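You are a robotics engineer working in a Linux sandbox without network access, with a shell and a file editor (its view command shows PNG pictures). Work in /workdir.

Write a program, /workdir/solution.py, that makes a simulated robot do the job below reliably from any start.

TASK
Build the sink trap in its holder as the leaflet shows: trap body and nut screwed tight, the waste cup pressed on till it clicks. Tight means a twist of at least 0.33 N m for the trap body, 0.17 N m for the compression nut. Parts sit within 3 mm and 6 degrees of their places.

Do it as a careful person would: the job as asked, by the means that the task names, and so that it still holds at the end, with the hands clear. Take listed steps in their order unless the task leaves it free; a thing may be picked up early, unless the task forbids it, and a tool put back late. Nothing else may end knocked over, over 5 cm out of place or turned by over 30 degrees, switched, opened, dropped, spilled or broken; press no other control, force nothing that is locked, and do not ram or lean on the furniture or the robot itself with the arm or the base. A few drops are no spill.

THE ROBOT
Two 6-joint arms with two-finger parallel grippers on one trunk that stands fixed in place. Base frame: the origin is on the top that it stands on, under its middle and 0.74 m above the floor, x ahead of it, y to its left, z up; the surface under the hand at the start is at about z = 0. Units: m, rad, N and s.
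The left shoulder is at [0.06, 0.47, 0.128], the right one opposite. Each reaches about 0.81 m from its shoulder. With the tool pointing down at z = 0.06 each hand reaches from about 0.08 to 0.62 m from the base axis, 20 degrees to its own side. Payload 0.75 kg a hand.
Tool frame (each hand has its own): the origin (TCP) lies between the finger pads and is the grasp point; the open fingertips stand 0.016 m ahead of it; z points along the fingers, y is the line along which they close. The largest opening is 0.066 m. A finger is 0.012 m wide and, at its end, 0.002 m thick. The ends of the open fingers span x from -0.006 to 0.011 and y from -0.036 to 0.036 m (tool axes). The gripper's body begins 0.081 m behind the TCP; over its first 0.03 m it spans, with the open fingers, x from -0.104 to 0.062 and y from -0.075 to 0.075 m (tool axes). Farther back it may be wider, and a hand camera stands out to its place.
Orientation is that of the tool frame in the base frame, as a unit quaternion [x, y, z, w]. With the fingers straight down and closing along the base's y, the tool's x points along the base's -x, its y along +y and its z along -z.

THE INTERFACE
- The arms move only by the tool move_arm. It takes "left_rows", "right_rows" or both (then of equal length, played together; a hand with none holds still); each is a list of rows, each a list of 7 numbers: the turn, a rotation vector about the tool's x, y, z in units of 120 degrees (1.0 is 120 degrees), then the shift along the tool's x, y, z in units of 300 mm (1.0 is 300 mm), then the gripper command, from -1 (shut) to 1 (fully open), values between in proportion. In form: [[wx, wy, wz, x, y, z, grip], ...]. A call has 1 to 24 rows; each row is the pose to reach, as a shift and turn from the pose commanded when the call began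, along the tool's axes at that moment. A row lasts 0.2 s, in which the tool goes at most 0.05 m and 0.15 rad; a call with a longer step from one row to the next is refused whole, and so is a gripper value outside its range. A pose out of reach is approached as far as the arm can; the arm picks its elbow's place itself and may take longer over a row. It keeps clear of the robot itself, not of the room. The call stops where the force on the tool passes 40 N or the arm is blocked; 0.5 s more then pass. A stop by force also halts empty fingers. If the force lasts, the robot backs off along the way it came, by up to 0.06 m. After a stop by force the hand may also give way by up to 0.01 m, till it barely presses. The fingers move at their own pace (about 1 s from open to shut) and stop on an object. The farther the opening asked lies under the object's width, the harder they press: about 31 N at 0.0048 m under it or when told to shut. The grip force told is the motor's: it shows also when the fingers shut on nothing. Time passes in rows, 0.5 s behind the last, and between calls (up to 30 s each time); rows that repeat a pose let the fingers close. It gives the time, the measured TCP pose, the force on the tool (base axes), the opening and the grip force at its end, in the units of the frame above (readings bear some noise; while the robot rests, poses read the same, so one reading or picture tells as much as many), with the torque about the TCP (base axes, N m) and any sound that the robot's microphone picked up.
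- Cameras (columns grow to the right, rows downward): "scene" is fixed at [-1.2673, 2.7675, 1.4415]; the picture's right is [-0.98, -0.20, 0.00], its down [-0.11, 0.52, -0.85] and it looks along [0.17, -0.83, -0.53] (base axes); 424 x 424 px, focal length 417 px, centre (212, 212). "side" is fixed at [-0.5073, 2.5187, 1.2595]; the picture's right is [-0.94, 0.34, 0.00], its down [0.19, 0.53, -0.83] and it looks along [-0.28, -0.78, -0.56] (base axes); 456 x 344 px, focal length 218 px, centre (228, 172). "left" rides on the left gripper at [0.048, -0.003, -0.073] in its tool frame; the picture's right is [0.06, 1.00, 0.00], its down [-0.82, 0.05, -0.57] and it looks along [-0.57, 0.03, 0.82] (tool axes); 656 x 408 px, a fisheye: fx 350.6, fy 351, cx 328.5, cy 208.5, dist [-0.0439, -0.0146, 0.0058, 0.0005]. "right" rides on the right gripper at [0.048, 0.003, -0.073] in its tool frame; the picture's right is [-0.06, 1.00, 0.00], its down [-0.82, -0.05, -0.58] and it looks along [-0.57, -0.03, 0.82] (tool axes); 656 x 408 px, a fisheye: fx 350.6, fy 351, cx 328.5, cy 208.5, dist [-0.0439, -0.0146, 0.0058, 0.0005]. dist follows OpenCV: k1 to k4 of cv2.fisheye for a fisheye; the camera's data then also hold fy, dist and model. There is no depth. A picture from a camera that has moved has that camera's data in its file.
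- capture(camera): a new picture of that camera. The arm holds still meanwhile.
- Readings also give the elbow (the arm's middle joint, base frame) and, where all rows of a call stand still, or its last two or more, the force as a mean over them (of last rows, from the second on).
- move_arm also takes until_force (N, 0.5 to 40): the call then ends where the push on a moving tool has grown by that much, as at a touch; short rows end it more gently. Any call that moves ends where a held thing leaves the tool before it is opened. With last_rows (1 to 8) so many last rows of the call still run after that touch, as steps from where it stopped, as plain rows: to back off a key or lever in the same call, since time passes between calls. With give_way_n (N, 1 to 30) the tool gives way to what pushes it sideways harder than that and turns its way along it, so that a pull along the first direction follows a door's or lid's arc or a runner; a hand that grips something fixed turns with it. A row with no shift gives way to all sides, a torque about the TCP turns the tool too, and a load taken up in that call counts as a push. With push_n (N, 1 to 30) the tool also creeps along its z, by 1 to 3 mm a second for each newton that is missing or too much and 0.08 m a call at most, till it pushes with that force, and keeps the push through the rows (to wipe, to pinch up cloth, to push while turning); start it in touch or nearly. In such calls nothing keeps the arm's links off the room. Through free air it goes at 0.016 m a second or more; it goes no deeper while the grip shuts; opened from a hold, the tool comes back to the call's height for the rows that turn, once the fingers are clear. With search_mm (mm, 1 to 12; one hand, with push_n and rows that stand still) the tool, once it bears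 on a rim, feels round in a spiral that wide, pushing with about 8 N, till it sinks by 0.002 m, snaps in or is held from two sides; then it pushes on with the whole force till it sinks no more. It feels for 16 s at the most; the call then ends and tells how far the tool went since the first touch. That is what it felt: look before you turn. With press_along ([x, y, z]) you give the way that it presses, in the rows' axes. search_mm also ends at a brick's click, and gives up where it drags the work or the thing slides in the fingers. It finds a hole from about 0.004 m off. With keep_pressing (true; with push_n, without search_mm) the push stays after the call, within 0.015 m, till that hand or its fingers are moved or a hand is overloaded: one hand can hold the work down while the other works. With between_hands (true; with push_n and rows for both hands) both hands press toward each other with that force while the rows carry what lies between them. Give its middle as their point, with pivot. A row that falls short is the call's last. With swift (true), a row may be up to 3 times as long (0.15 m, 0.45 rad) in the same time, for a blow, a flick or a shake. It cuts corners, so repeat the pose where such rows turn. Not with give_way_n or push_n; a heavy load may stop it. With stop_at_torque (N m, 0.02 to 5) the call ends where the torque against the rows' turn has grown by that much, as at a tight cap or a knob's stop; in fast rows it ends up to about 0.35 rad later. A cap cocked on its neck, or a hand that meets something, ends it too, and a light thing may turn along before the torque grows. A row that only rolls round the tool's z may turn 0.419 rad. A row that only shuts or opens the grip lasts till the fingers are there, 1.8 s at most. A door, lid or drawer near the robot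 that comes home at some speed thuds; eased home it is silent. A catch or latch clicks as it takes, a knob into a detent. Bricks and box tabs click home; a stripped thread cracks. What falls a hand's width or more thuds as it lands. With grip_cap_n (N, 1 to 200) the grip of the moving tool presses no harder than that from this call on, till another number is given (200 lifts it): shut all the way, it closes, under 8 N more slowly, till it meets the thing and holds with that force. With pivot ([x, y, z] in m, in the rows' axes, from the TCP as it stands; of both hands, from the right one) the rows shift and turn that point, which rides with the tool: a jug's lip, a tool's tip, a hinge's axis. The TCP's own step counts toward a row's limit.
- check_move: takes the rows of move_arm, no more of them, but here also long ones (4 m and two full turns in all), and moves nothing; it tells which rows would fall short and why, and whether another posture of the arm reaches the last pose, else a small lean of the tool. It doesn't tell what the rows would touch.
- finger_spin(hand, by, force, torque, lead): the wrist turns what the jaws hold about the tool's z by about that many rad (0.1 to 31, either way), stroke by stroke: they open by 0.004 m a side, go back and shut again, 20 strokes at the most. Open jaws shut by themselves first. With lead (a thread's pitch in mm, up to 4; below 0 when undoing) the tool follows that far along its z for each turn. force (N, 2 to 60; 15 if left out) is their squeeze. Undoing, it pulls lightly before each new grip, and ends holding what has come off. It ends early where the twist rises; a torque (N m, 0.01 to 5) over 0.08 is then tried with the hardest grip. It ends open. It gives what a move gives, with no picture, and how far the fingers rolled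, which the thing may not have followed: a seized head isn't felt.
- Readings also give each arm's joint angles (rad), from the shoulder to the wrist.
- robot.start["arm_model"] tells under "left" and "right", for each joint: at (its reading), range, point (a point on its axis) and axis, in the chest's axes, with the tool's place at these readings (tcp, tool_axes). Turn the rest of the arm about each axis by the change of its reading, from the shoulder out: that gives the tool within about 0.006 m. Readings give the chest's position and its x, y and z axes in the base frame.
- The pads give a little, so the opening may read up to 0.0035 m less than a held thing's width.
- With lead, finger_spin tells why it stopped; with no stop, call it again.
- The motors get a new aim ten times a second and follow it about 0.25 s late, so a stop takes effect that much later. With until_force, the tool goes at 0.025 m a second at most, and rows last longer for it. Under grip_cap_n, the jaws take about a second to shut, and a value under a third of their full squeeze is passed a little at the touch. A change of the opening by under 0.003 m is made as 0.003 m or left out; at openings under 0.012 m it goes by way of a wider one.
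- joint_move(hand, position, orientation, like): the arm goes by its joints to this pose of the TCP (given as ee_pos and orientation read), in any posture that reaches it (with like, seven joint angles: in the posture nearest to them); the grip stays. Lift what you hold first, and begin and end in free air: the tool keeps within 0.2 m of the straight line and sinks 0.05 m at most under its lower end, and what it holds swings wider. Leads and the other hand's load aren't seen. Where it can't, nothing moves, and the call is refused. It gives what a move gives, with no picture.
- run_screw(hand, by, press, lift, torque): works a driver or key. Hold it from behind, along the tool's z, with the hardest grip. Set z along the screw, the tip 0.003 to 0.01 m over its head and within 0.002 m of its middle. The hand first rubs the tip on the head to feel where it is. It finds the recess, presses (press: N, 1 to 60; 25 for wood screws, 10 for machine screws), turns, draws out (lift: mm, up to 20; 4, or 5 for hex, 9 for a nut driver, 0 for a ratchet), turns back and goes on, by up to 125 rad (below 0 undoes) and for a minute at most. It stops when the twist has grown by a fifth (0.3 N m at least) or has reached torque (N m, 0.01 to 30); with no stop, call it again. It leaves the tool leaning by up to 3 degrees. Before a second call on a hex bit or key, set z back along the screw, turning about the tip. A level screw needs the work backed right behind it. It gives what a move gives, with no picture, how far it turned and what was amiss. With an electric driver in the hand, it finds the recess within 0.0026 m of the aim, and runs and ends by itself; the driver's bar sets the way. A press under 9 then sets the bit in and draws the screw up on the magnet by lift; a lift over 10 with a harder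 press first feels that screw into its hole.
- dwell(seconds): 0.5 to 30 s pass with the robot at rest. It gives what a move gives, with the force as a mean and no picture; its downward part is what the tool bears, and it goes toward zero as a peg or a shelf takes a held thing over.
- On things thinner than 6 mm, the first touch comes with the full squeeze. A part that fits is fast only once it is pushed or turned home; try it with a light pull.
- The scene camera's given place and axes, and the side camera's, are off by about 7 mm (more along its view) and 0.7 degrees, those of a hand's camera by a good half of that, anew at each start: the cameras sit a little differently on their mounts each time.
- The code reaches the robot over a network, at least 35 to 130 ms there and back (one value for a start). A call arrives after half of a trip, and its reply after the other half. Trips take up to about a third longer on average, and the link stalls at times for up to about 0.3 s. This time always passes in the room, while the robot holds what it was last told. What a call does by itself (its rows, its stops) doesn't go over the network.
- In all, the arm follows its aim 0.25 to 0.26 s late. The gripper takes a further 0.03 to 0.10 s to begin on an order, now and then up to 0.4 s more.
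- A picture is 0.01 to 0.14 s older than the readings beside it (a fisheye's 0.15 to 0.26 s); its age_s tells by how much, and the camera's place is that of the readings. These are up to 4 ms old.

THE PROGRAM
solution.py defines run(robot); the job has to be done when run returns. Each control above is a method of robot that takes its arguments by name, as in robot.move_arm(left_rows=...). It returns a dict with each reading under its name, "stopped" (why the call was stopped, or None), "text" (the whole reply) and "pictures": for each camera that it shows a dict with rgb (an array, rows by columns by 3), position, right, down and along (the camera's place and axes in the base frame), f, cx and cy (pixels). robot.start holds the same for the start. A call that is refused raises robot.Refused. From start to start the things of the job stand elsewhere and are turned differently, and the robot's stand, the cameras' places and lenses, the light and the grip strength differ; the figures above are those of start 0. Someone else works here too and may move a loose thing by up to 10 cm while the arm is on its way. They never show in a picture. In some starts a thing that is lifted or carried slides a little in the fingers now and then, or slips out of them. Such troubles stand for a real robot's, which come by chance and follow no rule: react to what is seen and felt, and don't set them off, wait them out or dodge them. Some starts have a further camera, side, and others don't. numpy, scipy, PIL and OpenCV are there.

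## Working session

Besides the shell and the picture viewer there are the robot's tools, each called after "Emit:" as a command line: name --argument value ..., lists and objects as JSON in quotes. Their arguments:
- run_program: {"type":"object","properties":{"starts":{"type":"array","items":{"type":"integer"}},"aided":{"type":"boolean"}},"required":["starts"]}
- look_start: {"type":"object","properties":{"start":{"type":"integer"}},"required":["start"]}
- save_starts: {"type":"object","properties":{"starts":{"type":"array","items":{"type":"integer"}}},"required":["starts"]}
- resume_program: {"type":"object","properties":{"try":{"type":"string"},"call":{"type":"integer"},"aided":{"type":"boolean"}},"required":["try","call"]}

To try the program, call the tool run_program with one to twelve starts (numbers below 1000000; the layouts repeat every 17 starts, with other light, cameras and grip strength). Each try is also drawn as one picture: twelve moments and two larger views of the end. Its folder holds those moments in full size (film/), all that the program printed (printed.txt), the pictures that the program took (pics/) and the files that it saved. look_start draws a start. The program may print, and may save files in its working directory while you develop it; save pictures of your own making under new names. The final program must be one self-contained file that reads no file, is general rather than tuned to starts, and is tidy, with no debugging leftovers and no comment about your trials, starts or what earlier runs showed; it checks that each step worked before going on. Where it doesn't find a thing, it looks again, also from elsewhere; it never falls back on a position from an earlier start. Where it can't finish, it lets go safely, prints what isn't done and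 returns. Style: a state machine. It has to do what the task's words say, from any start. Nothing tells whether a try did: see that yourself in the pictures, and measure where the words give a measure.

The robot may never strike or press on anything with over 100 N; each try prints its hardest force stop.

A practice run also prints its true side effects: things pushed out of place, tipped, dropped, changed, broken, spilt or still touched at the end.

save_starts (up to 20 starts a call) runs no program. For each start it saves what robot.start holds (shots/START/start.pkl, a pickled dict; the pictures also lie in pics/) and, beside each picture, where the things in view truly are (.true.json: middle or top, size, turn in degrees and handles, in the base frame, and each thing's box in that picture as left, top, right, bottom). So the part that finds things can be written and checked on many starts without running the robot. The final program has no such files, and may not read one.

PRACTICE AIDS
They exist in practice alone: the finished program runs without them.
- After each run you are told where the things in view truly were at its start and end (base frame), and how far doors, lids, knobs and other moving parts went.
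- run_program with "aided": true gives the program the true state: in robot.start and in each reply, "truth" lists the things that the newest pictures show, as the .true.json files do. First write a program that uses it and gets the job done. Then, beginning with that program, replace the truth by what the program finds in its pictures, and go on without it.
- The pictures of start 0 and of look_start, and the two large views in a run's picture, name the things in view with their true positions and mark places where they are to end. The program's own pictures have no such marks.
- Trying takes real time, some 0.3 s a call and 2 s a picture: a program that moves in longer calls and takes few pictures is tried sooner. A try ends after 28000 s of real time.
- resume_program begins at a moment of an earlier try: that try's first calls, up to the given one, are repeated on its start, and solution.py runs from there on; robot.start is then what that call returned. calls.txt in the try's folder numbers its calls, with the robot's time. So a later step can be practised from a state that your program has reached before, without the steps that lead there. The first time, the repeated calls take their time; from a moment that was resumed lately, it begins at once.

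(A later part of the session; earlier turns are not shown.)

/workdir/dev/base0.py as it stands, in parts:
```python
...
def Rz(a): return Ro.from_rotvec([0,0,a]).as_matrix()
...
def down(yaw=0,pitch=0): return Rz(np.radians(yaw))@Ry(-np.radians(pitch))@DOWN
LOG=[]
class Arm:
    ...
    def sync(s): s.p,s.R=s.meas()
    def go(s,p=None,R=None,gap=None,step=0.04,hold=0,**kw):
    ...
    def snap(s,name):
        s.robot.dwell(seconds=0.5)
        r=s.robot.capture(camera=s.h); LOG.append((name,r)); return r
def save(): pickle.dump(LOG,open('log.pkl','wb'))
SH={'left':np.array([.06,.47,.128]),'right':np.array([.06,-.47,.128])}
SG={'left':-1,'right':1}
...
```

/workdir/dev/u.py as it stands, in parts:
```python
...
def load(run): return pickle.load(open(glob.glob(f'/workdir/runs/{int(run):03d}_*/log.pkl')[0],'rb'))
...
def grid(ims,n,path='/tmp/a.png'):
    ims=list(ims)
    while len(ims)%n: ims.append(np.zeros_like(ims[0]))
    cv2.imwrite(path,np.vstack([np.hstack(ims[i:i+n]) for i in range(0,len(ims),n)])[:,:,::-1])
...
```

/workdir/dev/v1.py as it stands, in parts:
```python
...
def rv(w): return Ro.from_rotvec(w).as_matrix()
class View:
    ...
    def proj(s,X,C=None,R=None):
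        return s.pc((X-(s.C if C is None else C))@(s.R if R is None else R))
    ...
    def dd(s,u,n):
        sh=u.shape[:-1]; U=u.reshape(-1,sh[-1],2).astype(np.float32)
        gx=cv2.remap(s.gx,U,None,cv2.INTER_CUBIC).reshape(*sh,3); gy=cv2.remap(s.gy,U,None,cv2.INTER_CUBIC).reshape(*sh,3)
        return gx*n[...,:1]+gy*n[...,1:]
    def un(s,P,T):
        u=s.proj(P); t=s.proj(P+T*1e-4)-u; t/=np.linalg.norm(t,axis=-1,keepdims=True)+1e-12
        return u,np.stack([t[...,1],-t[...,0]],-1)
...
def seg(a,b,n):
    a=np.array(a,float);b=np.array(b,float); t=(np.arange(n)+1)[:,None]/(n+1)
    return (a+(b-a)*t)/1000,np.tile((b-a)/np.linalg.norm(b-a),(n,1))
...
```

Emit:
run_program --starts '[0]' --aided true

```text
start 0: the program ran to its end; ended at 79 s after 64 calls; force stops 0; side effects: none; picture: runs/006_start0/film.png
truly, at the start (base frame, m): trap holder middle [0.346, 0.06, 0.02], turned 132.0 degrees; trap bowl middle [0.364, 0.4, 0.035], turned -81.0 degrees; sediment catcher middle [0.382, 0.281, 0.034], turned -81.0 degrees; bowl seal middle [0.298, 0.268, 0.015], turned -81.0 degrees; inlet pipe middle [0.385, -0.15, 0.041], turned -90.0 degrees; pipe seal middle [0.3, -0.15, 0.016], turned -90.0 degrees; thrust ring middle [0.22, -0.15, 0.015], turned -90.0 degrees; strainer basket middle [0.307, -0.26, 0.02], turned -90.0 degrees; trap body middle [0.249, 0.405, 0.038], turned 146.0 degrees; compression nut middle [0.23, -0.26, 0.018], turned -90.0 degrees; waste cup middle [0.385, -0.26, 0.024], turned -90.0 degrees; grey parts tray middle [0.299, 0.329, 0.008], turned -81.0 degrees; black parts tray middle [0.305, -0.215, 0.008], turned -90.0 degrees; sink trap leaflet middle [0.598, 0.107, 0.133], turned -94.0 degrees
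truly, at the end (base frame, m): trap holder middle [0.346, 0.06, 0.02], turned 132.0 degrees; trap bowl middle [0.364, 0.4, 0.035], turned -81.0 degrees; sediment catcher middle [0.382, 0.281, 0.034], turned -81.0 degrees; bowl seal middle [0.298, 0.268, 0.015], turned -81.0 degrees; inlet pipe middle [0.385, -0.15, 0.041], turned -90.0 degrees; pipe seal middle [0.3, -0.15, 0.016], turned -90.0 degrees; thrust ring middle [0.22, -0.15, 0.015], turned -90.0 degrees; strainer basket middle [0.307, -0.26, 0.02], turned -90.0 degrees; trap body middle [0.249, 0.405, 0.038], turned 146.0 degrees; compression nut middle [0.23, -0.26, 0.018], turned -90.0 degrees; waste cup middle [0.385, -0.26, 0.024], turned -90.0 degrees; black parts tray middle [0.305, -0.215, 0.008], turned -90.0 degrees; sink trap leaflet middle [0.598, 0.107, 0.133], turned -94.0 degrees; grey parts tray middle [0.299, 0.329, 0.008], turned -81.0 degrees; yellow t-shirt middle [0.398, -0.525, 0.036], its own corners (two of the hem, then the upper outer ends) [[0.363, -0.469, 0.006], [0.377, -0.509, 0.006], [0.348, -0.604, 0.009], [0.491, -0.488, 0.005]], the middle of its top edge [0.444, -0.605, 0.013], 25% lying open; washing basket middle [0.41, -0.518, 0.038], turned -180.0 degrees
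.7, 3.8, -3.8]
plain [-0.7  0.7  1.2] [ 0.4  0.1 -0.1]
  dither 2 [ 0.1  0.1 -5.1] [ 0.8  0.4 -0.2] [-2.8, 4.9, -2.8]
plain [ 1.3 -1.2 -9.5] [ 1.1  0.7 -0.1]
  it [-0.1  0.6 -3.9] [ 1.1  0.6 -0.1]
  it [-1.   2.  -2.8] [ 1.5  0.8 -0.1]
  it [-0.5  1.   0.9] [ 1.3  0.9 -0.1]
  it [0.3 0.3 2.6] [ 1.1  0.7 -0.1]
  it [ 0.  -0.   2.9] [ 1.1  0.6 -0.1]
  it [ 0.6 -1.2  3.1] [ 0.7  0.4 -0.1]
  it [ 1.4 -2.3  1.7] [ 0.5  0.2 -0.1]
plain [-0.   2.3  0.2] [ 0.2 -0.1 -0.1]
  it [0.4 0.1 0.8] [ 0.2 -0.2 -0.1]
  it [ 0.5 -0.1  0.9] [ 0.2 -0.2 -0.1]
  it [ 0.4 -0.3 -0. ] [ 0.2 -0.1 -0.1]
  it [ 0.4 -0.3 -0. ] [ 0.2 -0.1 -0.1]
  it [ 0.4 -0.4 -0. ] [ 0.2 -0.1 -0.1]
  it [ 0.6 -0.6 -0.2] [ 0.2 -0.2 -0.1]
  it [ 0.4 -0.3 -1. ] [ 0.2 -0.1 -0.1]
plain [  0.1  -0.7 -10.2] [ 1.2  0.6 -0.1]
  it [-1.1  0.8 -6. ] [ 1.6  0.9 -0.1]
  it [-0.4  0.1 -0.7] [1.5 0.8 0. ]
  it [ 0.2 -1.   2. ] [ 1.4  0.8 -0.1]
  it [ 0.4 -1.   2.3] [ 1.3  0.7 -0.2]
  it [ 0.5 -0.6  0.7] [ 1.2  0.6 -0.2]
  it [-0.2  0.1  0.6] [ 1.2  0.6 -0.2]
  it [-0.2  0.2  0.7] [ 1.2  0.6 -0.2]
  dn [ 0.5 -0.1  1.7] [ 1.   0.4 -0.1] [8.3, -10.6, 0.7]
  dn [ 0.6 -0.3  3. ] [ 0.8  0.4 -0.1] [7.4, -10.6, 1.8]
  dn [ 1.  -0.3  5.1] [ 0.6  0.2 -0.2] [7.0, -9.0, 1.8]
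  dn [0.7 0.  5.2] [ 0.6  0.2 -0.2] [6.5, -9.0, 3.3]
  dn [ 0.9 -0.1  6.2] [ 0.5  0.2 -0.2] [5.5, -8.0, 0.2]
  dn [0.7 0.3 6.7] [ 0.4  0.1 -0.1] [5.1, -7.1, 1.4]
  dn [0.8 0.4 7.2] [ 0.4  0.1 -0.1] [3.5, -6.7, 3.1]
  dn [0.8 0.1 8.6] [ 0.3  0.  -0.1] [3.0, -6.1, 1.8]
  dn [ 1.1 -0.2 10.2] [ 0.2 -0.2 -0.1] [3.7, -5.1, 1.8]
  dn [ 1.  -0.2 12.2] [ 0.  -0.3 -0.1] [2.1, -3.2, 1.9]
  up [-0.1  1.6  3.9] [ 0.7  0.3 -0.1] [-3.4, 4.9, -2.3]
  up [-0.5  2.1 -0.8] [ 1.   0.5 -0.1] [-2.6, 1.8, -3.4]
  up [-0.3  2.1 -3.2] [ 1.3  0.7 -0.1] [-0.7, 1.0, -3.5]
  dn [-0.2  2.1  0.3] [ 1.3  0.7 -0.1] [0.5, 0.8, -2.8]
  dn [0.5 0.6 3.2] [ 0.8  0.3 -0.1] [4.4, -6.8, -0.3]
  dn [ 1.1 -0.1  5.2] [ 0.6  0.2 -0.1] [5.3, -7.6, 1.7]
  dn [1.  0.4 5.9] [ 0.6  0.2 -0.1] [6.0, -8.2, 2.1]
  dn [1.  0.4 6. ] [ 0.5  0.2 -0.1] [5.8, -6.6, 2.0]
  dn [1.2 0.1 8.5] [ 0.4  0.1 -0.1] [2.9, -4.7, 1.6]
  dn [1.4 0.  9.4] [ 0.2 -0.1 -0.1] [3.6, -6.0, 2.0]
  dn [1.4 0.1 9.7] [ 0.2 -0.2 -0.1] [3.5, -4.1, 3.0]
  dn [ 1.1  0.2 11.2] [ 0.  -0.3 -0.1] [3.3, -4.0, 2.2]
  dn [ 1.5 -0.2 12.1] [-0.  -0.4  0. ] [1.4, -2.5, 2.8]
  up [-0.8  3.   2.4] [0.8 0.3 0. ] [-3.2, 4.8, -3.3]
  up [-0.5  2.5 -0.1] [ 1.1  0.5 -0.1] [-1.7, 2.2, -3.7]
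  up [-0.   2.1 -2.2] [ 1.2  0.6 -0.1] [-1.3, 2.1, -4.2]
47.5921835899353
```

```bash
cd /workdir; head -12 runs/006_start0/printed.txt; python3 -c "
from dev.u import *
L=load(4)[1:]
ims=[]
for h in ('left','right'):
    S=np.array([pic(r)['rgb'] for n,r in L if h in r['pictures']]); m=np.median(S,0).astype(np.uint8)
    ims.append(cv2.resize((255*(m[100:408,130:530]/255.)**.55).astype(np.uint8),None,fx=2,fy=2,interpolation=cv2.INTER_CUBIC))
grid(ims,2)
"
```

```text
plain [-1.   1.3 -0.1] [ 0.2 -0.2 -0.1]
  dither 1 [-0.6 -0.5 -3.6] [0.7 0.2 0.1] [-3.0, 2.9, -1.8]
plain [0.4 1.6 0.6] [0.4 0.1 0.1]
  dither 2 [ 1.3 -0.3 -2.7] [ 0.4 -0.   0.2] [-1.0, 1.0, -0.2]
plain [ 0.8  0.  -8.1] [1.1 0.4 0.3]
  dither 1 [ 0.3 -0.1 -5.7] [0.7 0.3 0.1] [-0.2, 1.0, -2.2]
plain [ -1.2   1.  -11.3] [ 1.4  0.8 -0.6]
  dither 2 [-0.1  0.8 -4.5] [ 0.9  0.2 -0.1] [-4.2, 5.4, -4.2]
plain [ 3.9  0.3 -9. ] [1.3 0.4 0.1]
  dither 1 [-0.4  0.9 -4.5] [ 0.9  0.3 -0.1] [-2.7, 3.8, -3.8]
plain [-0.7  0.7  1.2] [ 0.4  0.1 -0.1]
  dither 2 [ 0.1  0.1 -5.1] [ 0.8  0.4 -0.2] [-2.8, 4.9, -2.8]
```

View /tmp/a.png

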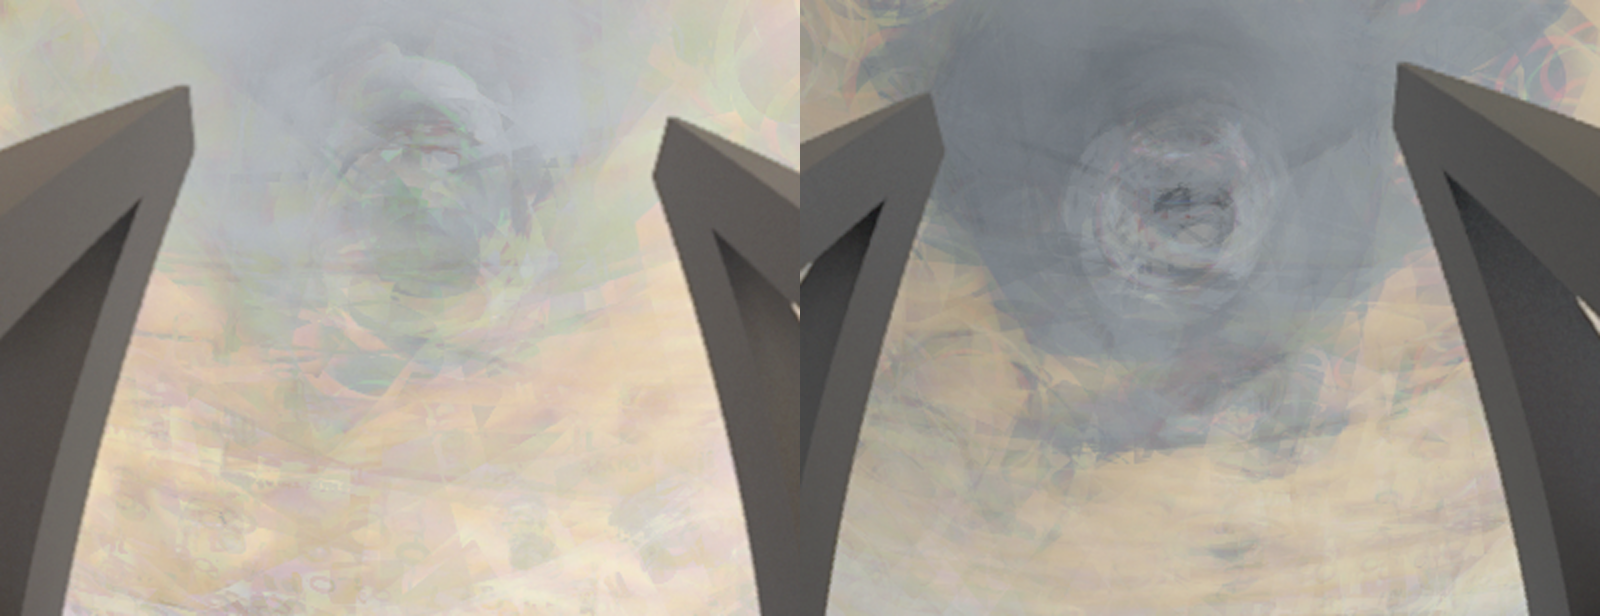

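```bash
cd /workdir; python3 -c "
from dev.u import *
c=[]
for s in range(17):
    d=pickle.load(open(f'shots/{s}/start.pkl','rb'))
    for k in ('scene','side'):
        p=d['pictures'][k]; R=np.c_[p['right'],p['down'],p['along']]; x=(np.array([.15,-.1,.2])-p['position'])@R
        c.append((p['f']/x[2],s,k,p,x))
c.sort(key=lambda t:-t[0])
ims=[]
for sc,s,k,p,x in c[:6]:
    u=(p['cx']+p['f']*x[0]/x[2],p['cy']+p['f']*x[1]/x[2]); w=int(sc*1.5)
    ims.append(lab(cv2.resize(cv2.getRectSubPix(p['rgb'],(w,w),u),(480,480),interpolation=cv2.INTER_CUBIC),f'{s} {k} {p[\"position\"].round(1)}'))
grid(ims,3)
"
```

```text
(no output)
```

View /tmp/a.png

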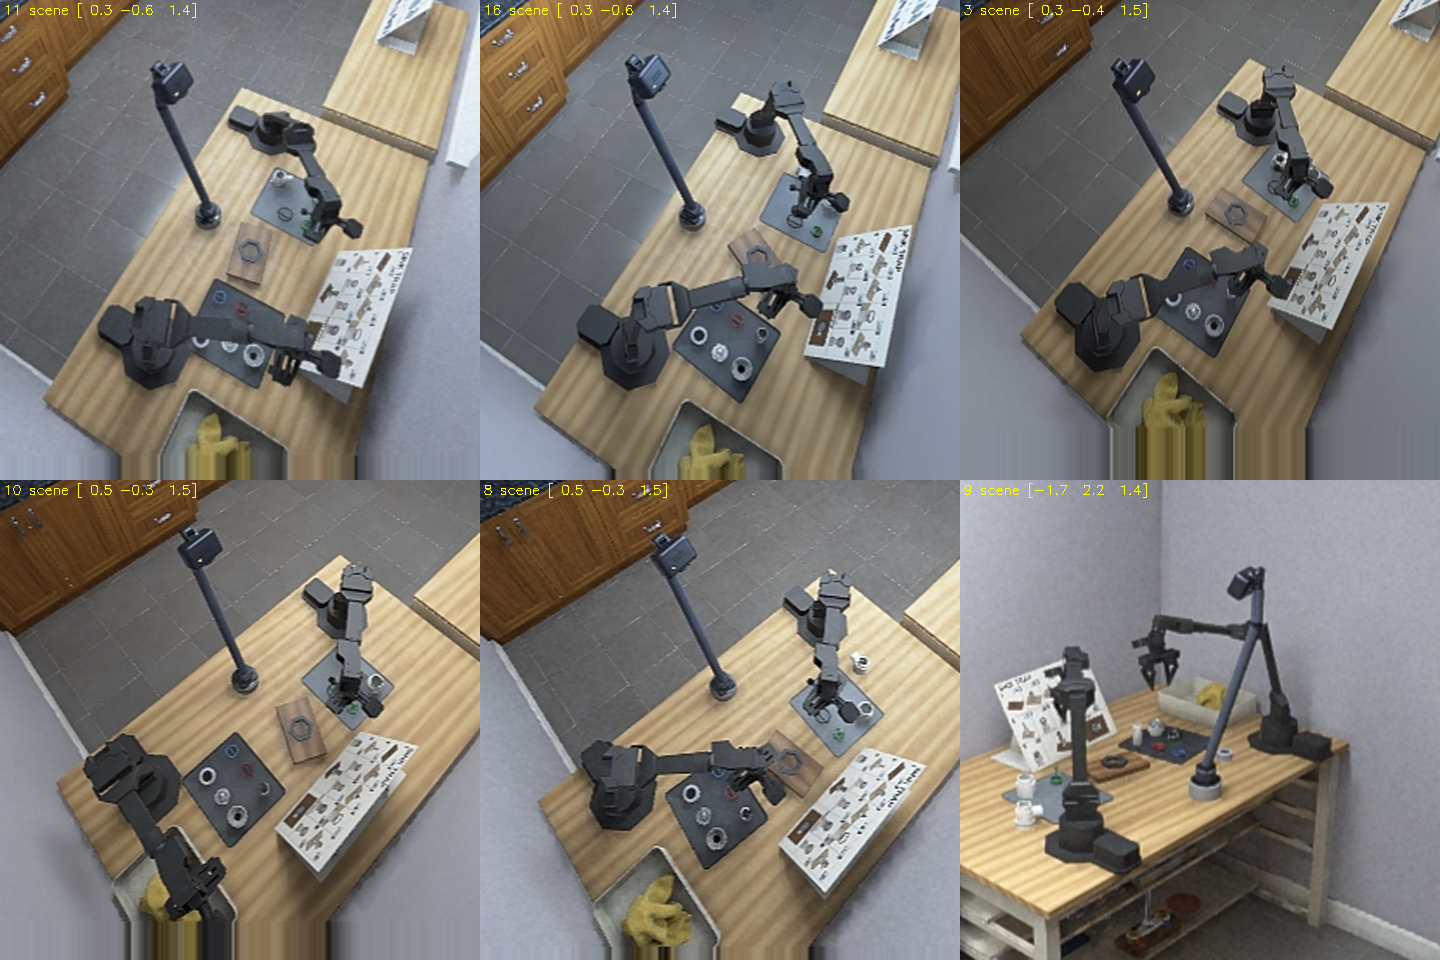

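```bash
cd /workdir; cat dev/base0.py > solution.py; cat >> solution.py <<'E'
def run(robot):
    A={h:Arm(robot,h) for h in SH}
    np.set_printoptions(suppress=True)
    for h in A:
        a=A[h]; a.go([.42,-.1 if h=='right' else .25,.22],down(20*SG[h],20))
        for g in (.066,.05,.035,.02,.006):
            r=a.go(gap=g); r2=a.snap('gap'); r2['gap']=robot.dwell(seconds=.5)[h+'_finger_gap']; print(g,r[h+'_finger_gap'],r2['gap'])
        a.go([.3,-.3*SG[h],.22],down())
    a=A['left']; h='left'
    def rec(tag,r):
        LOG.append((tag,a.p.copy(),a.R.copy(),{k:v for k,v in r.items() if k not in('truth','pictures')}))
        print(tag,(a.p*1000).round(0),(np.array(r['left_ee_pos'])*1000).round(1),r['left_wrist_force'],r['left_wrist_torque'])
    def extra(r): print({k:v for k,v in r.items() if not k.startswith(('left_','right','chest')) and k not in('truth','pictures','text')})
    P=np.array([.346-.05,.06+.055,.06]); a.go(P+[0,0,.08],down(-50),gap=0); a.go(P)
    for i in range(9):
        r=a.go(a.p-[0,0,.008]); rec('dn',r)
        if r['left_wrist_force'][2]>25: break
    a.go(P); a.go(P-[0,0,.015])
    r=robot.move_arm(left_rows=[[0,0,0,0,0,0,-1]]*20,push_n=15); rec('push',r); extra(r)
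    r=robot.dwell(seconds=1); rec('dwell',r); extra(r)
    r=robot.move_arm(left_rows=[[0,0,0,0,0,-.1,-1]]); rec('up30',r); a.r=r; a.sync()
    r=a.go(a.p-[0,0,.07],step=.004,until_force=10); rec('until',r); extra(r)
    a.go(P+[0,0,.03])
    n=np.array([np.cos(np.radians(42)),np.sin(np.radians(42)),0]); c=np.array([.346,.06,.028])
    a.go(c+n*.085+[0,0,.06]); a.go(c+n*.085)
    for i in range(8):
        r=a.go(a.p-n*.007); rec('side',r)
        if np.linalg.norm(r['left_wrist_force'])>22: break
    a.go(c+n*.085); a.go(c+n*.085+[0,0,.1])
    save()
E
```

```text
(no output)
```

Emit:
run_program --starts '[0]' --aided true

```text
start 0: the program ran to its end; ended at 66 s after 70 calls; force stops 0; side effects: none; picture: runs/007_start0/film.png
truly, at the start (base frame, m): trap holder middle [0.346, 0.06, 0.02], turned 132.0 degrees; trap bowl middle [0.364, 0.4, 0.035], turned -81.0 degrees; sediment catcher middle [0.382, 0.281, 0.034], turned -81.0 degrees; bowl seal middle [0.298, 0.268, 0.015], turned -81.0 degrees; inlet pipe middle [0.385, -0.15, 0.041], turned -90.0 degrees; pipe seal middle [0.3, -0.15, 0.016], turned -90.0 degrees; thrust ring middle [0.22, -0.15, 0.015], turned -90.0 degrees; strainer basket middle [0.307, -0.26, 0.02], turned -90.0 degrees; trap body middle [0.249, 0.405, 0.038], turned 146.0 degrees; compression nut middle [0.23, -0.26, 0.018], turned -90.0 degrees; waste cup middle [0.385, -0.26, 0.024], turned -90.0 degrees; grey parts tray middle [0.299, 0.329, 0.008], turned -81.0 degrees; black parts tray middle [0.305, -0.215, 0.008], turned -90.0 degrees; sink trap leaflet middle [0.598, 0.107, 0.133], turned -94.0 degrees
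truly, at the end (base frame, m): trap holder middle [0.336, 0.051, 0.02], turned 131.0 degrees; trap bowl middle [0.364, 0.4, 0.035], turned -81.0 degrees; sediment catcher middle [0.382, 0.281, 0.034], turned -81.0 degrees; bowl seal middle [0.298, 0.268, 0.015], turned -81.0 degrees; inlet pipe middle [0.385, -0.15, 0.041], turned -90.0 degrees; pipe seal middle [0.3, -0.15, 0.016], turned -90.0 degrees; thrust ring middle [0.22, -0.15, 0.015], turned -90.0 degrees; strainer basket middle [0.307, -0.26, 0.02], turned -90.0 degrees; trap body middle [0.249, 0.405, 0.038], turned 146.0 degrees; compression nut middle [0.23, -0.26, 0.018], turned -90.0 degrees; waste cup middle [0.385, -0.26, 0.024], turned -90.0 degrees; sink trap leaflet middle [0.598, 0.107, 0.133], turned -94.0 degrees; black parts tray middle [0.305, -0.215, 0.008], turned -90.0 degrees; grey parts tray middle [0.299, 0.329, 0.008], turned -81.0 degrees; yellow t-shirt middle [0.398, -0.525, 0.036], its own corners (two of the hem, then the upper outer ends) [[0.363, -0.469, 0.006], [0.377, -0.509, 0.006], [0.348, -0.604, 0.009], [0.491, -0.488, 0.005]], the middle of its top edge [0.444, -0.605, 0.013], 25% lying open; washing basket middle [0.41, -0.518, 0.038], turned -180.0 degrees
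0.066 0.0659 0.0659
0.05 0.05 0.05
0.035 0.035 0.035
0.02 0.02 0.02
0.006 0.006 0.006
0.066 0.0659 0.0659
0.05 0.05 0.05
0.035 0.035 0.035
0.02 0.02 0.02
0.006 0.006 0.006
dn [296. 115.  52.] [297.3 112.7  58.2] [0.4, -1.8, 2.7] [0.17, 0.13, 0.03]
dn [296. 115.  44.] [297.4 112.5  49.3] [1.1, -0.5, 3.1] [0.14, 0.13, 0.02]
dn [296. 115.  36.] [297.5 111.8  42.2] [0.7, -0.1, 3.1] [0.14, 0.11, 0.02]
dn [296. 115.  28.] [297.6 111.7  40.6] [-1.4, 2.9, 19.4] [0.31, 0.24, 0.01]
dn [296. 115.  20.] [299.  109.5  40.6] [-3.6, 5.5, 30.3] [0.38, 0.33, 0.01]
push [296. 115.  45.] [299.  110.9  40.4] [-1.0, 1.7, 17.8] [0.24, 0.27, 0.01]
{'stopped': None, 'clock': 50.2, "left joints allow a turn about the tool's z of": [3.142, -2.793]}
dwell [296. 115.  45.] [299.  110.9  40.4] [-1.7, 2.2, 18.9] [0.19, 0.24, 0.02]
{'stopped': None, 'clock': 51.8}
up30 [296. 115.  45.] [293.7 118.7  48.3] [1.0, 0.3, -4.5] [-0.12, -0.08, -0.01]
STOP stopped in row 8 (left hand): the force on the tool changed by as much as was asked; the commanded pose now lies on the row's line, as far along as the tool got
until [298. 112.  40.] [298.4 111.8  40.3] [0.9, -1.2, 1.6] [-0.08, 0.06, 0.0]
{'stopped': "stopped in row 8 (left hand): the force on the tool changed by as much as was asked; the commanded pose now lies on the row's line, as far along as the tool got", 'clock': 54.8, "left joints allow a turn about the tool's z of": [3.142, -2.793], 'stopped in row 8 (left hand)': "the force on the tool changed by as much as was asked; the commanded pose now lies on the row's line, as far along as the tool got"}
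side [404. 112.  28.] [405.4 112.3  33.7] [1.1, -2.1, 3.9] [0.16, 0.1, -0.03]
side [399. 108.  28.] [400.5 107.9  33.5] [2.5, -1.5, 3.2] [0.14, 0.15, 0.03]
side [394. 103.  28.] [400.6 108.1  33.4] [1.2, 2.8, 4.9] [-0.07, 0.07, -0.01]
side [388.  98.  28.] [400.7 108.3  33.4] [-1.0, 7.7, 3.9] [-0.2, -0.07, -0.07]
side [383.  93.  28.] [400.6 108.3  33.3] [0.8, 7.5, 4.0] [-0.2, -0.07, -0.03]
side [378.  89.  28.] [398.9 106.4  33.7] [-2.3, 12.1, 6.4] [-0.06, -0.12, -0.07]
side [373.  84.  28.] [397.6 104.7  33.8] [1.9, 9.7, 6.2] [-0.17, -0.01, -0.05]
side [368.  79.  28.] [393.6 101.1  34. ] [-0.9, 12.0, 1.1] [-0.17, -0.04, -0.08]
```

```bash
cd /workdir; head -c 1900 runs/007_start0/printed.txt
```

```text
0.066 0.0659 0.0659
0.05 0.05 0.05
0.035 0.035 0.035
0.02 0.02 0.02
0.006 0.006 0.006
0.066 0.0659 0.0659
0.05 0.05 0.05
0.035 0.035 0.035
0.02 0.02 0.02
0.006 0.006 0.006
dn [296. 115.  52.] [297.3 112.7  58.2] [0.4, -1.8, 2.7] [0.17, 0.13, 0.03]
dn [296. 115.  44.] [297.4 112.5  49.3] [1.1, -0.5, 3.1] [0.14, 0.13, 0.02]
dn [296. 115.  36.] [297.5 111.8  42.2] [0.7, -0.1, 3.1] [0.14, 0.11, 0.02]
dn [296. 115.  28.] [297.6 111.7  40.6] [-1.4, 2.9, 19.4] [0.31, 0.24, 0.01]
dn [296. 115.  20.] [299.  109.5  40.6] [-3.6, 5.5, 30.3] [0.38, 0.33, 0.01]
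push [296. 115.  45.] [299.  110.9  40.4] [-1.0, 1.7, 17.8] [0.24, 0.27, 0.01]
{'stopped': None, 'clock': 50.2, "left joints allow a turn about the tool's z of": [3.142, -2.793]}
dwell [296. 115.  45.] [299.  110.9  40.4] [-1.7, 2.2, 18.9] [0.19, 0.24, 0.02]
{'stopped': None, 'clock': 51.8}
up30 [296. 115.  45.] [293.7 118.7  48.3] [1.0, 0.3, -4.5] [-0.12, -0.08, -0.01]
STOP stopped in row 8 (left hand): the force on the tool changed by as much as was asked; the commanded pose now lies on the row's line, as far along as the tool got
until [298. 112.  40.] [298.4 111.8  40.3] [0.9, -1.2, 1.6] [-0.08, 0.06, 0.0]
{'stopped': "stopped in row 8 (left hand): the force on the tool changed by as much as was asked; the commanded pose now lies on the row's line, as far along as the tool got", 'clock': 54.8, "left joints allow a turn about the tool's z of": [3.142, -2.793], 'stopped in row 8 (left hand)': "the force on the tool changed by as much as was asked; the commanded pose now lies on the row's line, as far along as the tool got"}
side [404. 112.  28.] [405.4 112.3  33.7] [1.1, -2.1, 3.9] [0.16, 0.1, -0.03]
side [399. 108.  28.] [400.5 107.9  33.5] [2.5, -1.5, 3.2] [0.14, 0.15, 0.03]
side [394. 103.  28.] [400.6 108.1  33.4] [1.2, 2.8, 4.9] [-0.07, 0.07, -0.01]
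side [388.  98.  28.] [400.7 108.3  33.4] [-1.0, 7.7, 3.9] [-0.2, -0.
```

```bash
cd /workdir; python3 -c "
from dev.u import *
L=[l for l in load(7) if l[0]=='gap']
grid([(255*(pic(L[i][1])['rgb']/255.)**.6).astype(np.uint8) for i in (0,2,4,5,7,9)],3)
"
```

```text
(no output)
```

View /tmp/a.png

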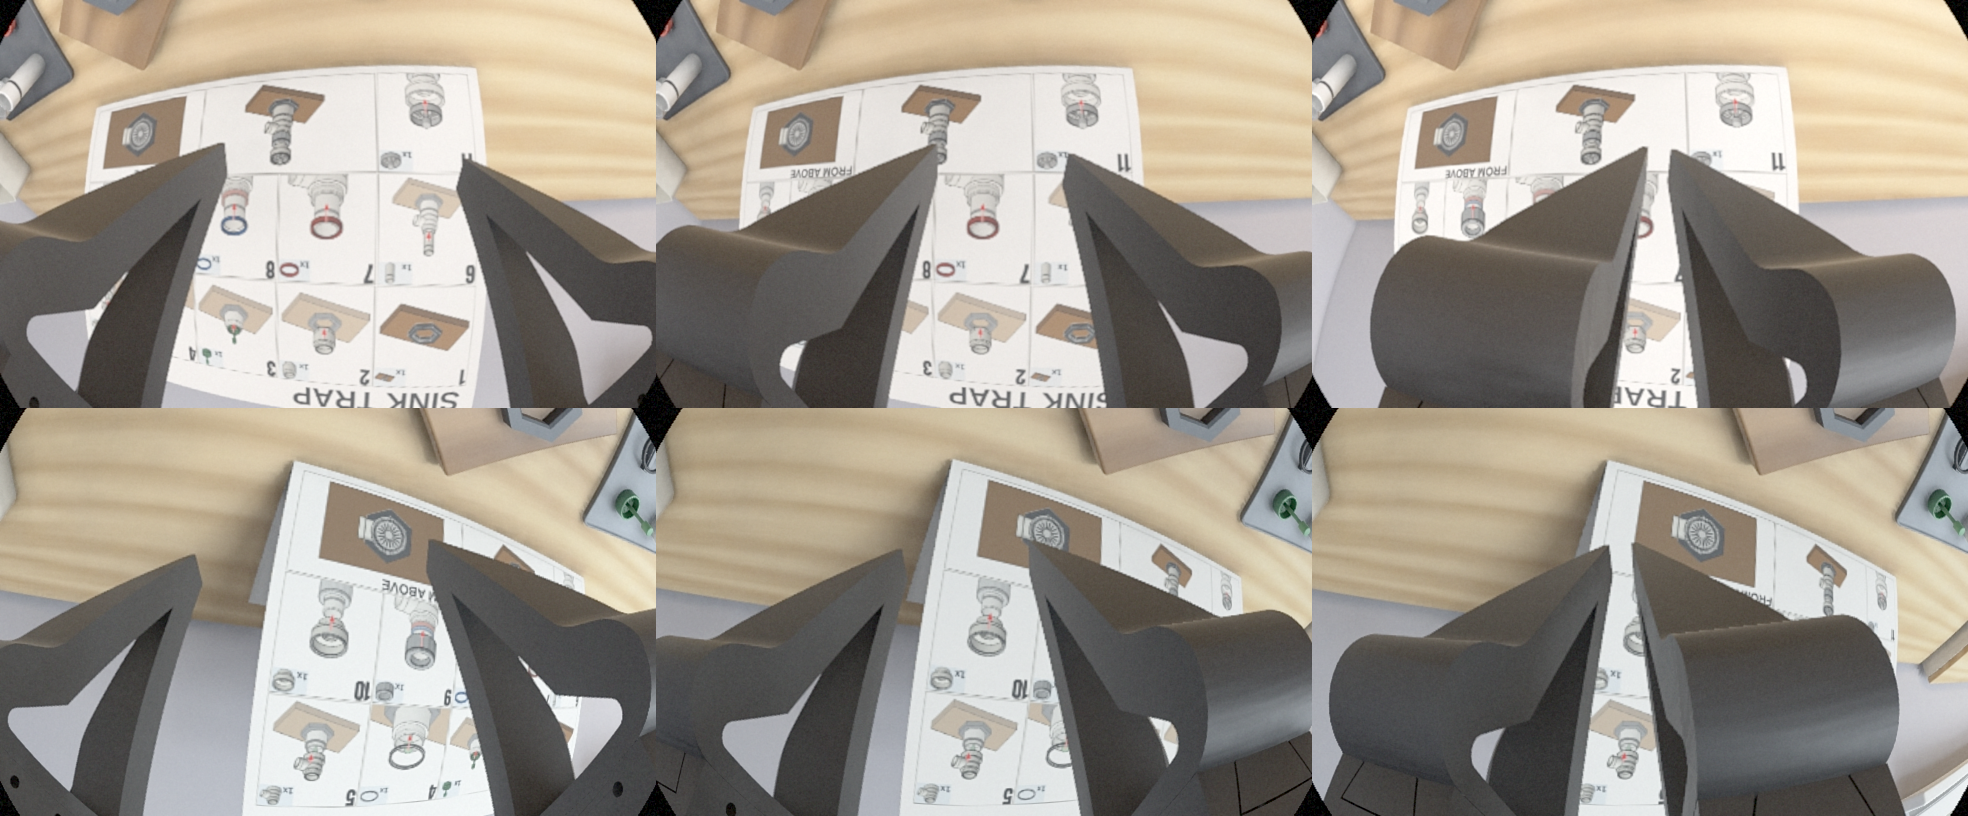

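```bash
cd /workdir/dev; cat > g1.py <<'E'
from ba import *
L=[l[1] for l in load(7) if l[0]=='gap']
CAM={'left':(np.array([.0481,-.0034,-.073])+[-.001,-.006,.0053],rv(np.radians([.2,.3,-2.25]))@rv([-0.4906,-0.4635,1.4606])),'right':(np.array([.0478,.0026,-.0726])+[-.0022,.0055,.0023],rv(np.radians([.4,-.2,-.2]))@rv([-0.4675,-0.4993,1.5758]))}
V=[View(pic(r)) for r in L]; H=['left']*5+['right']*5; G=[r['gap']*1000 for r in L]
def lines(g,gap):
    x0,x1,zt,xf,o1,x2,o2,dy=g; P=[];T=[]
    for s in(-1,1):
        y=gap/2+dy
        for a,b,n in (((x1,s*y,zt),(x0,s*y,zt),8),((x0,s*y,zt),(xf,s*y,-35),25),((x2,s*(y+o2),-12),(x1,s*(y+o1),zt),20)):
            p,t=seg(a,b,n);P.append(p);T.append(t*s)
    return np.vstack(P),np.vstack(T)
def cam(x,h):
    c=x[8:15] if h=='left' else x[15:22]; Z=Rz(c[6]/57.3); return Z@(CAM[h][0]+c[:3]/1000),Z@rv(c[3:6]/57.3)@CAM[h][1]
x=np.r_[-6,6,16,-20,1,14,15,0,np.zeros(14)]
pts={'left':[(224,143),(227,176),(464,159),(457,189)],'right':[(195,147),(202,176),(429,131.5),(426.5,164)]}
pri=lambda x:np.r_[x[8:14]/[.7,.7,1,.2,.2,.1],x[15:21]/[.7,.7,1,.2,.2,.1]]
def r0(x):
    return np.r_[np.concatenate([(V[0].proj(np.array([(x[1],-33,x[2]),(x[0],-33,x[2]),(x[1],33,x[2]),(x[0],33,x[2])])/1000,*cam(x,h))-pts[h]).ravel() for h in pts]),pri(x)]
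x[[0,1,2]+list(range(8,22))]=least_squares(r0,x).x[[0,1,2]+list(range(8,22))]; print(x)
for w in (25,15,8,4,2,2):
    M=[]
    for v,h,g in zip(V,H,G):
        v.C,v.R=cam(x,h); P,T=lines(x[:8],g); u,n=v.un(P,T); o=np.arange(-w,w+.01,.1); m=v.dd(u[:,None]+n[:,None]*o[:,None],n[:,None]).sum(-1)
        M.append((u+n*o[m.argmax(1)][:,None],n))
    f=least_squares(lambda x:np.r_[np.concatenate([((v.proj(lines(x[:8],g)[0],*cam(x,h))-q)*n).sum(1) for v,h,g,(q,n) in zip(V,H,G,M) if g>10]),pri(x)],x,loss='cauchy',f_scale=w/4); x=f.x
print(x[:8],x[8:15],x[15:],np.median(abs(f.fun)))
for h in CAM: C,R=cam(x,h); print(C,R.T)
print(np.median(f.fun[:-12].reshape(8,-1),0).round(1))
E
python3 g1.py
```

```text
[ -1.3989   8.5722  15.68   -20.       1.      14.      15.       0.      -0.2123   0.3366   0.3754  -0.0363  -0.0063  -0.0049   1.9976   0.2244   0.0809  -0.3754  -0.004    0.018   -0.0007   0.3731]
[  -5.8285   37.4536  -58.8042   44.2564 -178.8528   30.055  -103.9867    3.5876] [  10.8803   17.4707 -105.8687    9.6551    0.0221   -0.0006   11.7968] [ -0.0268   0.9426 -96.9884   0.0152  -0.0149  -0.0019  -8.4453] 0.9985498410974174
[ 0.0551  0.0198 -0.1736] [[-0.105   0.9798  0.1704]
 [-0.8355  0.006  -0.5495]
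 [-0.5394 -0.2     0.8179]]
[ 0.0464  0.0023 -0.1673] [[ 0.0891  0.996   0.0083]
 [-0.8121  0.0775 -0.5783]
 [-0.5766  0.0448  0.8158]]
[-0.6  0.2  0.   1.1 -0.2  0.2  0.2 -1.7  0.7  1.   0.9  0.4  0.  -0.4 -0.7 -0.8 -1.1 -1.1 -0.9 -0.1 -0.5 -0.2 -1.   0.2  0.5 -0.7 -1.3 -0.1  0.9 -0.9  0.6  0.4 -1.   0.2  0.   0.  -0.8 -0.7 -0.3
 -0.5 -0.4  0.4 -0.2 -0.2  1.1 -0.3  0.2  0.6  0.2  0.3  1.5  1.4  0.8 -0.   0.   0.1  1.4  0.5  1.9  0.4  0.2  0.3  0.3  0.   0.3 -1.4  0.3 -0.7 -0.3 -1.  -0.2  0.5  0.7  0.6 -1.6  0.6  0.2  0.6
 -1.1 -0.2 -0.8 -0.3 -0.9  0.  -0.  -0.4  0.2  0.5  0.4 -0.   0.1 -0.2  0.2  0.1  0.1 -0.1 -0.1 -0.3 -0.1 -0.  -0.1 -0.1 -0.1  0.  -0.3 -0.2]
```

```bash
cd /workdir/dev; sed -i 's/m.argmax(1)/m.argmin(1)/; s/np.r_\[-6,6,16,-20,1,14,15,0/np.r_[-6,6,16,-8,1,22,15,0/' g1.py; python3 g1.py
```

```text
[-1.3989  8.5722 15.68   -8.      1.     22.     15.      0.     -0.2123  0.3366  0.3754 -0.0363 -0.0063 -0.0049  1.9976  0.2244  0.0809 -0.3754 -0.004   0.018  -0.0007  0.3731]
[ -3.9777  16.8718  21.2666 -12.2096 -63.0581  21.2314   4.327    1.5495] [-0.2996  0.2331 -0.0066  0.0909 -0.0328 -0.0021  0.9496] [ 0.3348 -0.885   0.0386 -0.8965  0.0363  0.0025  0.3554] 1.086098796300575
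[ 0.0469 -0.0084 -0.0677] [[ 0.081   0.9967  0.0052]
 [-0.8173  0.0694 -0.572 ]
 [-0.5705  0.0421  0.8202]]
[ 0.0459  0.0075 -0.0703] [[-0.0644  0.9979 -0.0075]
 [-0.8149 -0.0569 -0.5768]
 [-0.576  -0.031   0.8168]]
[-0.8  0.9 -0.2  1.1  1.3  1.1  1.1  1.2  1.7  0.7  0.6  0.6  0.8  0.7  0.5 -0.  -0.1 -0.2 -0.  -0.6 -0.7 -0.9 -0.5 -0.5 -1.5 -0.6 -0.9 -0.1 -0.   0.  -0.7  0.1 -0.8  1.2 -0.7 -0.1  0.1 -1.   0.3
 -1.5  0.2 -0.8 -0.4 -0.8  0.6 -0.7  0.2  0.  -0.1  0.4 -1.2 -0.1  0.2 -0.2  1.3  0.2  0.3  0.6  0.5  0.3  1.5  1.8  1.1  1.6  0.7  0.8  0.9  0.3  0.4  0.2 -0.1 -0.1 -0.3 -0.2 -0.4 -0.7 -0.6 -0.3
 -0.7  0.2 -1.1 -0.5  0.5 -0.3 -0.3  0.1  0.7  0.5  0.1 -0.8  0.6  0.   1.  -0.2  0.1 -0.2  0.1  0.2  0.6 -1.8 -1.8  0.1 -0.7  0.4 -0.9 -2.4]
```

```bash
cd /workdir/dev; python3 - <<'E'
s=open('g1.py').read()
s=s.replace("for w in (25,15,8,4,2,2):","""def pt(X,h,g,s): return V[0].proj(np.array([X[0],s*(g/2+X[1]),X[2]])/1000,*cam(x,h))
E=least_squares(lambda X:np.concatenate([pt(X,h,g,s)-u for h,g,s,u in (('left',66,-1,(20,223)),('left',35,-1,(85,232)),('left',6,-1,(196,245)),('left',6,1,(510,256)),('right',6,-1,(172,225)),('right',6,1,(461,209)))]),[20,10,-20]);print(E.x,E.fun)
F=least_squares(lambda X:np.concatenate([pt([X[0],0,X[1]],h,g,s)-u for h,g,s,u in (('left',66,-1,(163,408)),('left',66,1,(516,408)))]),[-10,-40]);print(F.x,F.fun)
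x[3]=x[0]+(F.x[0]-x[0])*(x[2]+35)/(x[2]-F.x[1]); k=(x[2]+12)/(x[2]-E.x[2]); x[5]=x[1]+(E.x[0]-x[1])*k; x[6]=1+(E.x[1]-1)*k
for w in (5,4,3,2,2):""").replace("m.argmin(1)","(m*np.sign(m.sum())).argmax(1)").replace("M.append","print(np.sign(m.sum()),end=' ') if w==5 else 0;M.append")
open('g1.py','w').write(s)
E
python3 g1.py
```

```text
[-1.3989  8.5722 15.68   -8.      1.     22.     15.      0.     -0.2123  0.3366  0.3754 -0.0363 -0.0063 -0.0049  1.9976  0.2244  0.0809 -0.3754 -0.004   0.018  -0.0007  0.3731]
[ 18.6431  19.5417 -35.1973] [ 21.537    0.8698  22.2413   0.1156   0.396   -4.1721  14.7317  -2.0437 -37.7219   3.7614 -10.8536   6.0452]
[-11.3398 -47.905 ] [ 1.0877 -0.4673  0.8975  0.5749]
-1.0 -1.0 -1.0 -1.0 -1.0 -1.0 -1.0 -1.0 -1.0 -1.0 [ -3.455    7.6091  20.0793 -11.6145  -0.6255  14.5324  12.1095   1.2316] [-0.278   1.0755  0.495   0.4037  0.0347 -0.0012  2.1968] [ 0.3236 -1.0212 -0.4152 -0.8493 -0.0331  0.0021 -0.0961] 0.30125829240485524
[ 0.0471 -0.0065 -0.0672] [[ 0.0593  0.9982  0.0105]
 [-0.8194  0.0547 -0.5706]
 [-0.5701  0.0252  0.8212]]
[ 0.0459  0.007  -0.0707] [[-0.0565  0.9984 -0.0068]
 [-0.8146 -0.05   -0.5778]
 [-0.5772 -0.0271  0.8161]]
[ 1.2  1.   1.1  1.   1.3  1.4  0.6  0.7  1.3  0.6  0.6  0.8  0.5  0.3  0.3 -0.  -0.1 -0.2 -0.1 -0.6 -0.9 -1.  -0.4 -0.8 -1.5 -0.9 -0.9 -0.1  0.  -0.9 -0.9  0.2 -1.6 -0.  -0.   0.  -0.   0.   0.
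 -0.  -0.   0.1  0.  -0.   0.   0.1  0.   0.1  0.1  0.   0.1 -0.1 -0.6  0.4  0.6  0.3  0.5  0.5  1.   1.3  1.5  1.3  0.9  0.8  0.5  0.5  0.5  0.1 -0.  -0.1 -0.3 -0.5 -0.6 -0.7 -0.9 -1.2 -1.2 -1.5
 -0.8 -0.2 -1.9 -1.   0.1  0.1 -0.6  0.1  0.1 -0.  -0.  -0.  -0.   0.   0.1  0.   0.  -0.  -0.   0.   0.1 -0.  -0.   0.1 -0.   0.1  0.  -0.9]
```

```bash
cd /workdir/dev; python3 - <<'E'
s=open('g1.py').read()
s=s.replace("x0,x1,zt,xf,o1,x2,o2,dy=g;","x0,x1,zt,xf,o1,x2,o2,dy=g[:8]; yf,yn=g[22:24];").replace("(xf,s*y,-35)","(xf,s*(y+yf),-35)").replace("(((x1,s*y,zt)","(((x1,s*(y+yn),zt)").replace("lines(x[:8],g)","lines(x,g)").replace("np.zeros(14)","np.zeros(16)")
open('g1.py','w').write(s)
E
python3 g1.py | tail -n +4
```

```text
-1.0 -1.0 -1.0 -1.0 -1.0 -1.0 -1.0 -1.0 -1.0 -1.0 [ -1.1772   8.5681  15.8945 -19.7484   2.2134  14.1357  14.5053  -0.1214] [-0.2557  0.2494  0.5209 -0.2074  0.0166 -0.0022  1.9721] [ 0.2971  0.0986 -0.4365 -0.0738 -0.0131 -0.001   0.2236  5.2244 -0.0197] 0.10262155695397598
[ 0.0471 -0.0075 -0.0672] [[ 0.0632  0.998  -0.0001]
 [-0.8188  0.0518 -0.5717]
 [-0.5706  0.0362  0.8204]]
[ 0.0459  0.0084 -0.0707] [[-0.062   0.9981  0.0068]
 [-0.8146 -0.0467 -0.5782]
 [-0.5768 -0.0414  0.8159]]
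[-0.  -0.  -0.1 -0.  -0.1 -0.1 -0.  -0.1  0.   0.2 -0.  -0.1 -0.1  0.1 -0.1 -0.   0.  -0.  -0.1 -0.   0.1 -0.  -0.1  0.1 -0.1  0.  -0.   0.  -0.1  0.   0.  -0.1 -0.   0.  -0.1  0.1  0.   0.   0.
 -0.1 -0.  -0.   0.   0.   0.   0.  -0.   0.1  0.1 -0.   0.  -0.  -0.   0.2  0.   0.  -0.  -0.1  0.1  0.  -0.1  0.1 -0.  -0.1 -0.  -0.1 -0.1 -0.1 -0.1 -0.1 -0.1 -0.   0.  -0.  -0.1 -0.1  0.  -0.1
  0.   0.1  0.1  0.   0.  -0.1 -0.1  0.  -0.2  0.1  0.   0.   0.1 -0.  -0.   0.   0.  -0.   0.1  0.1 -0.  -0.   0.  -0.  -0.1 -0.1 -0.1 -0. ]
```

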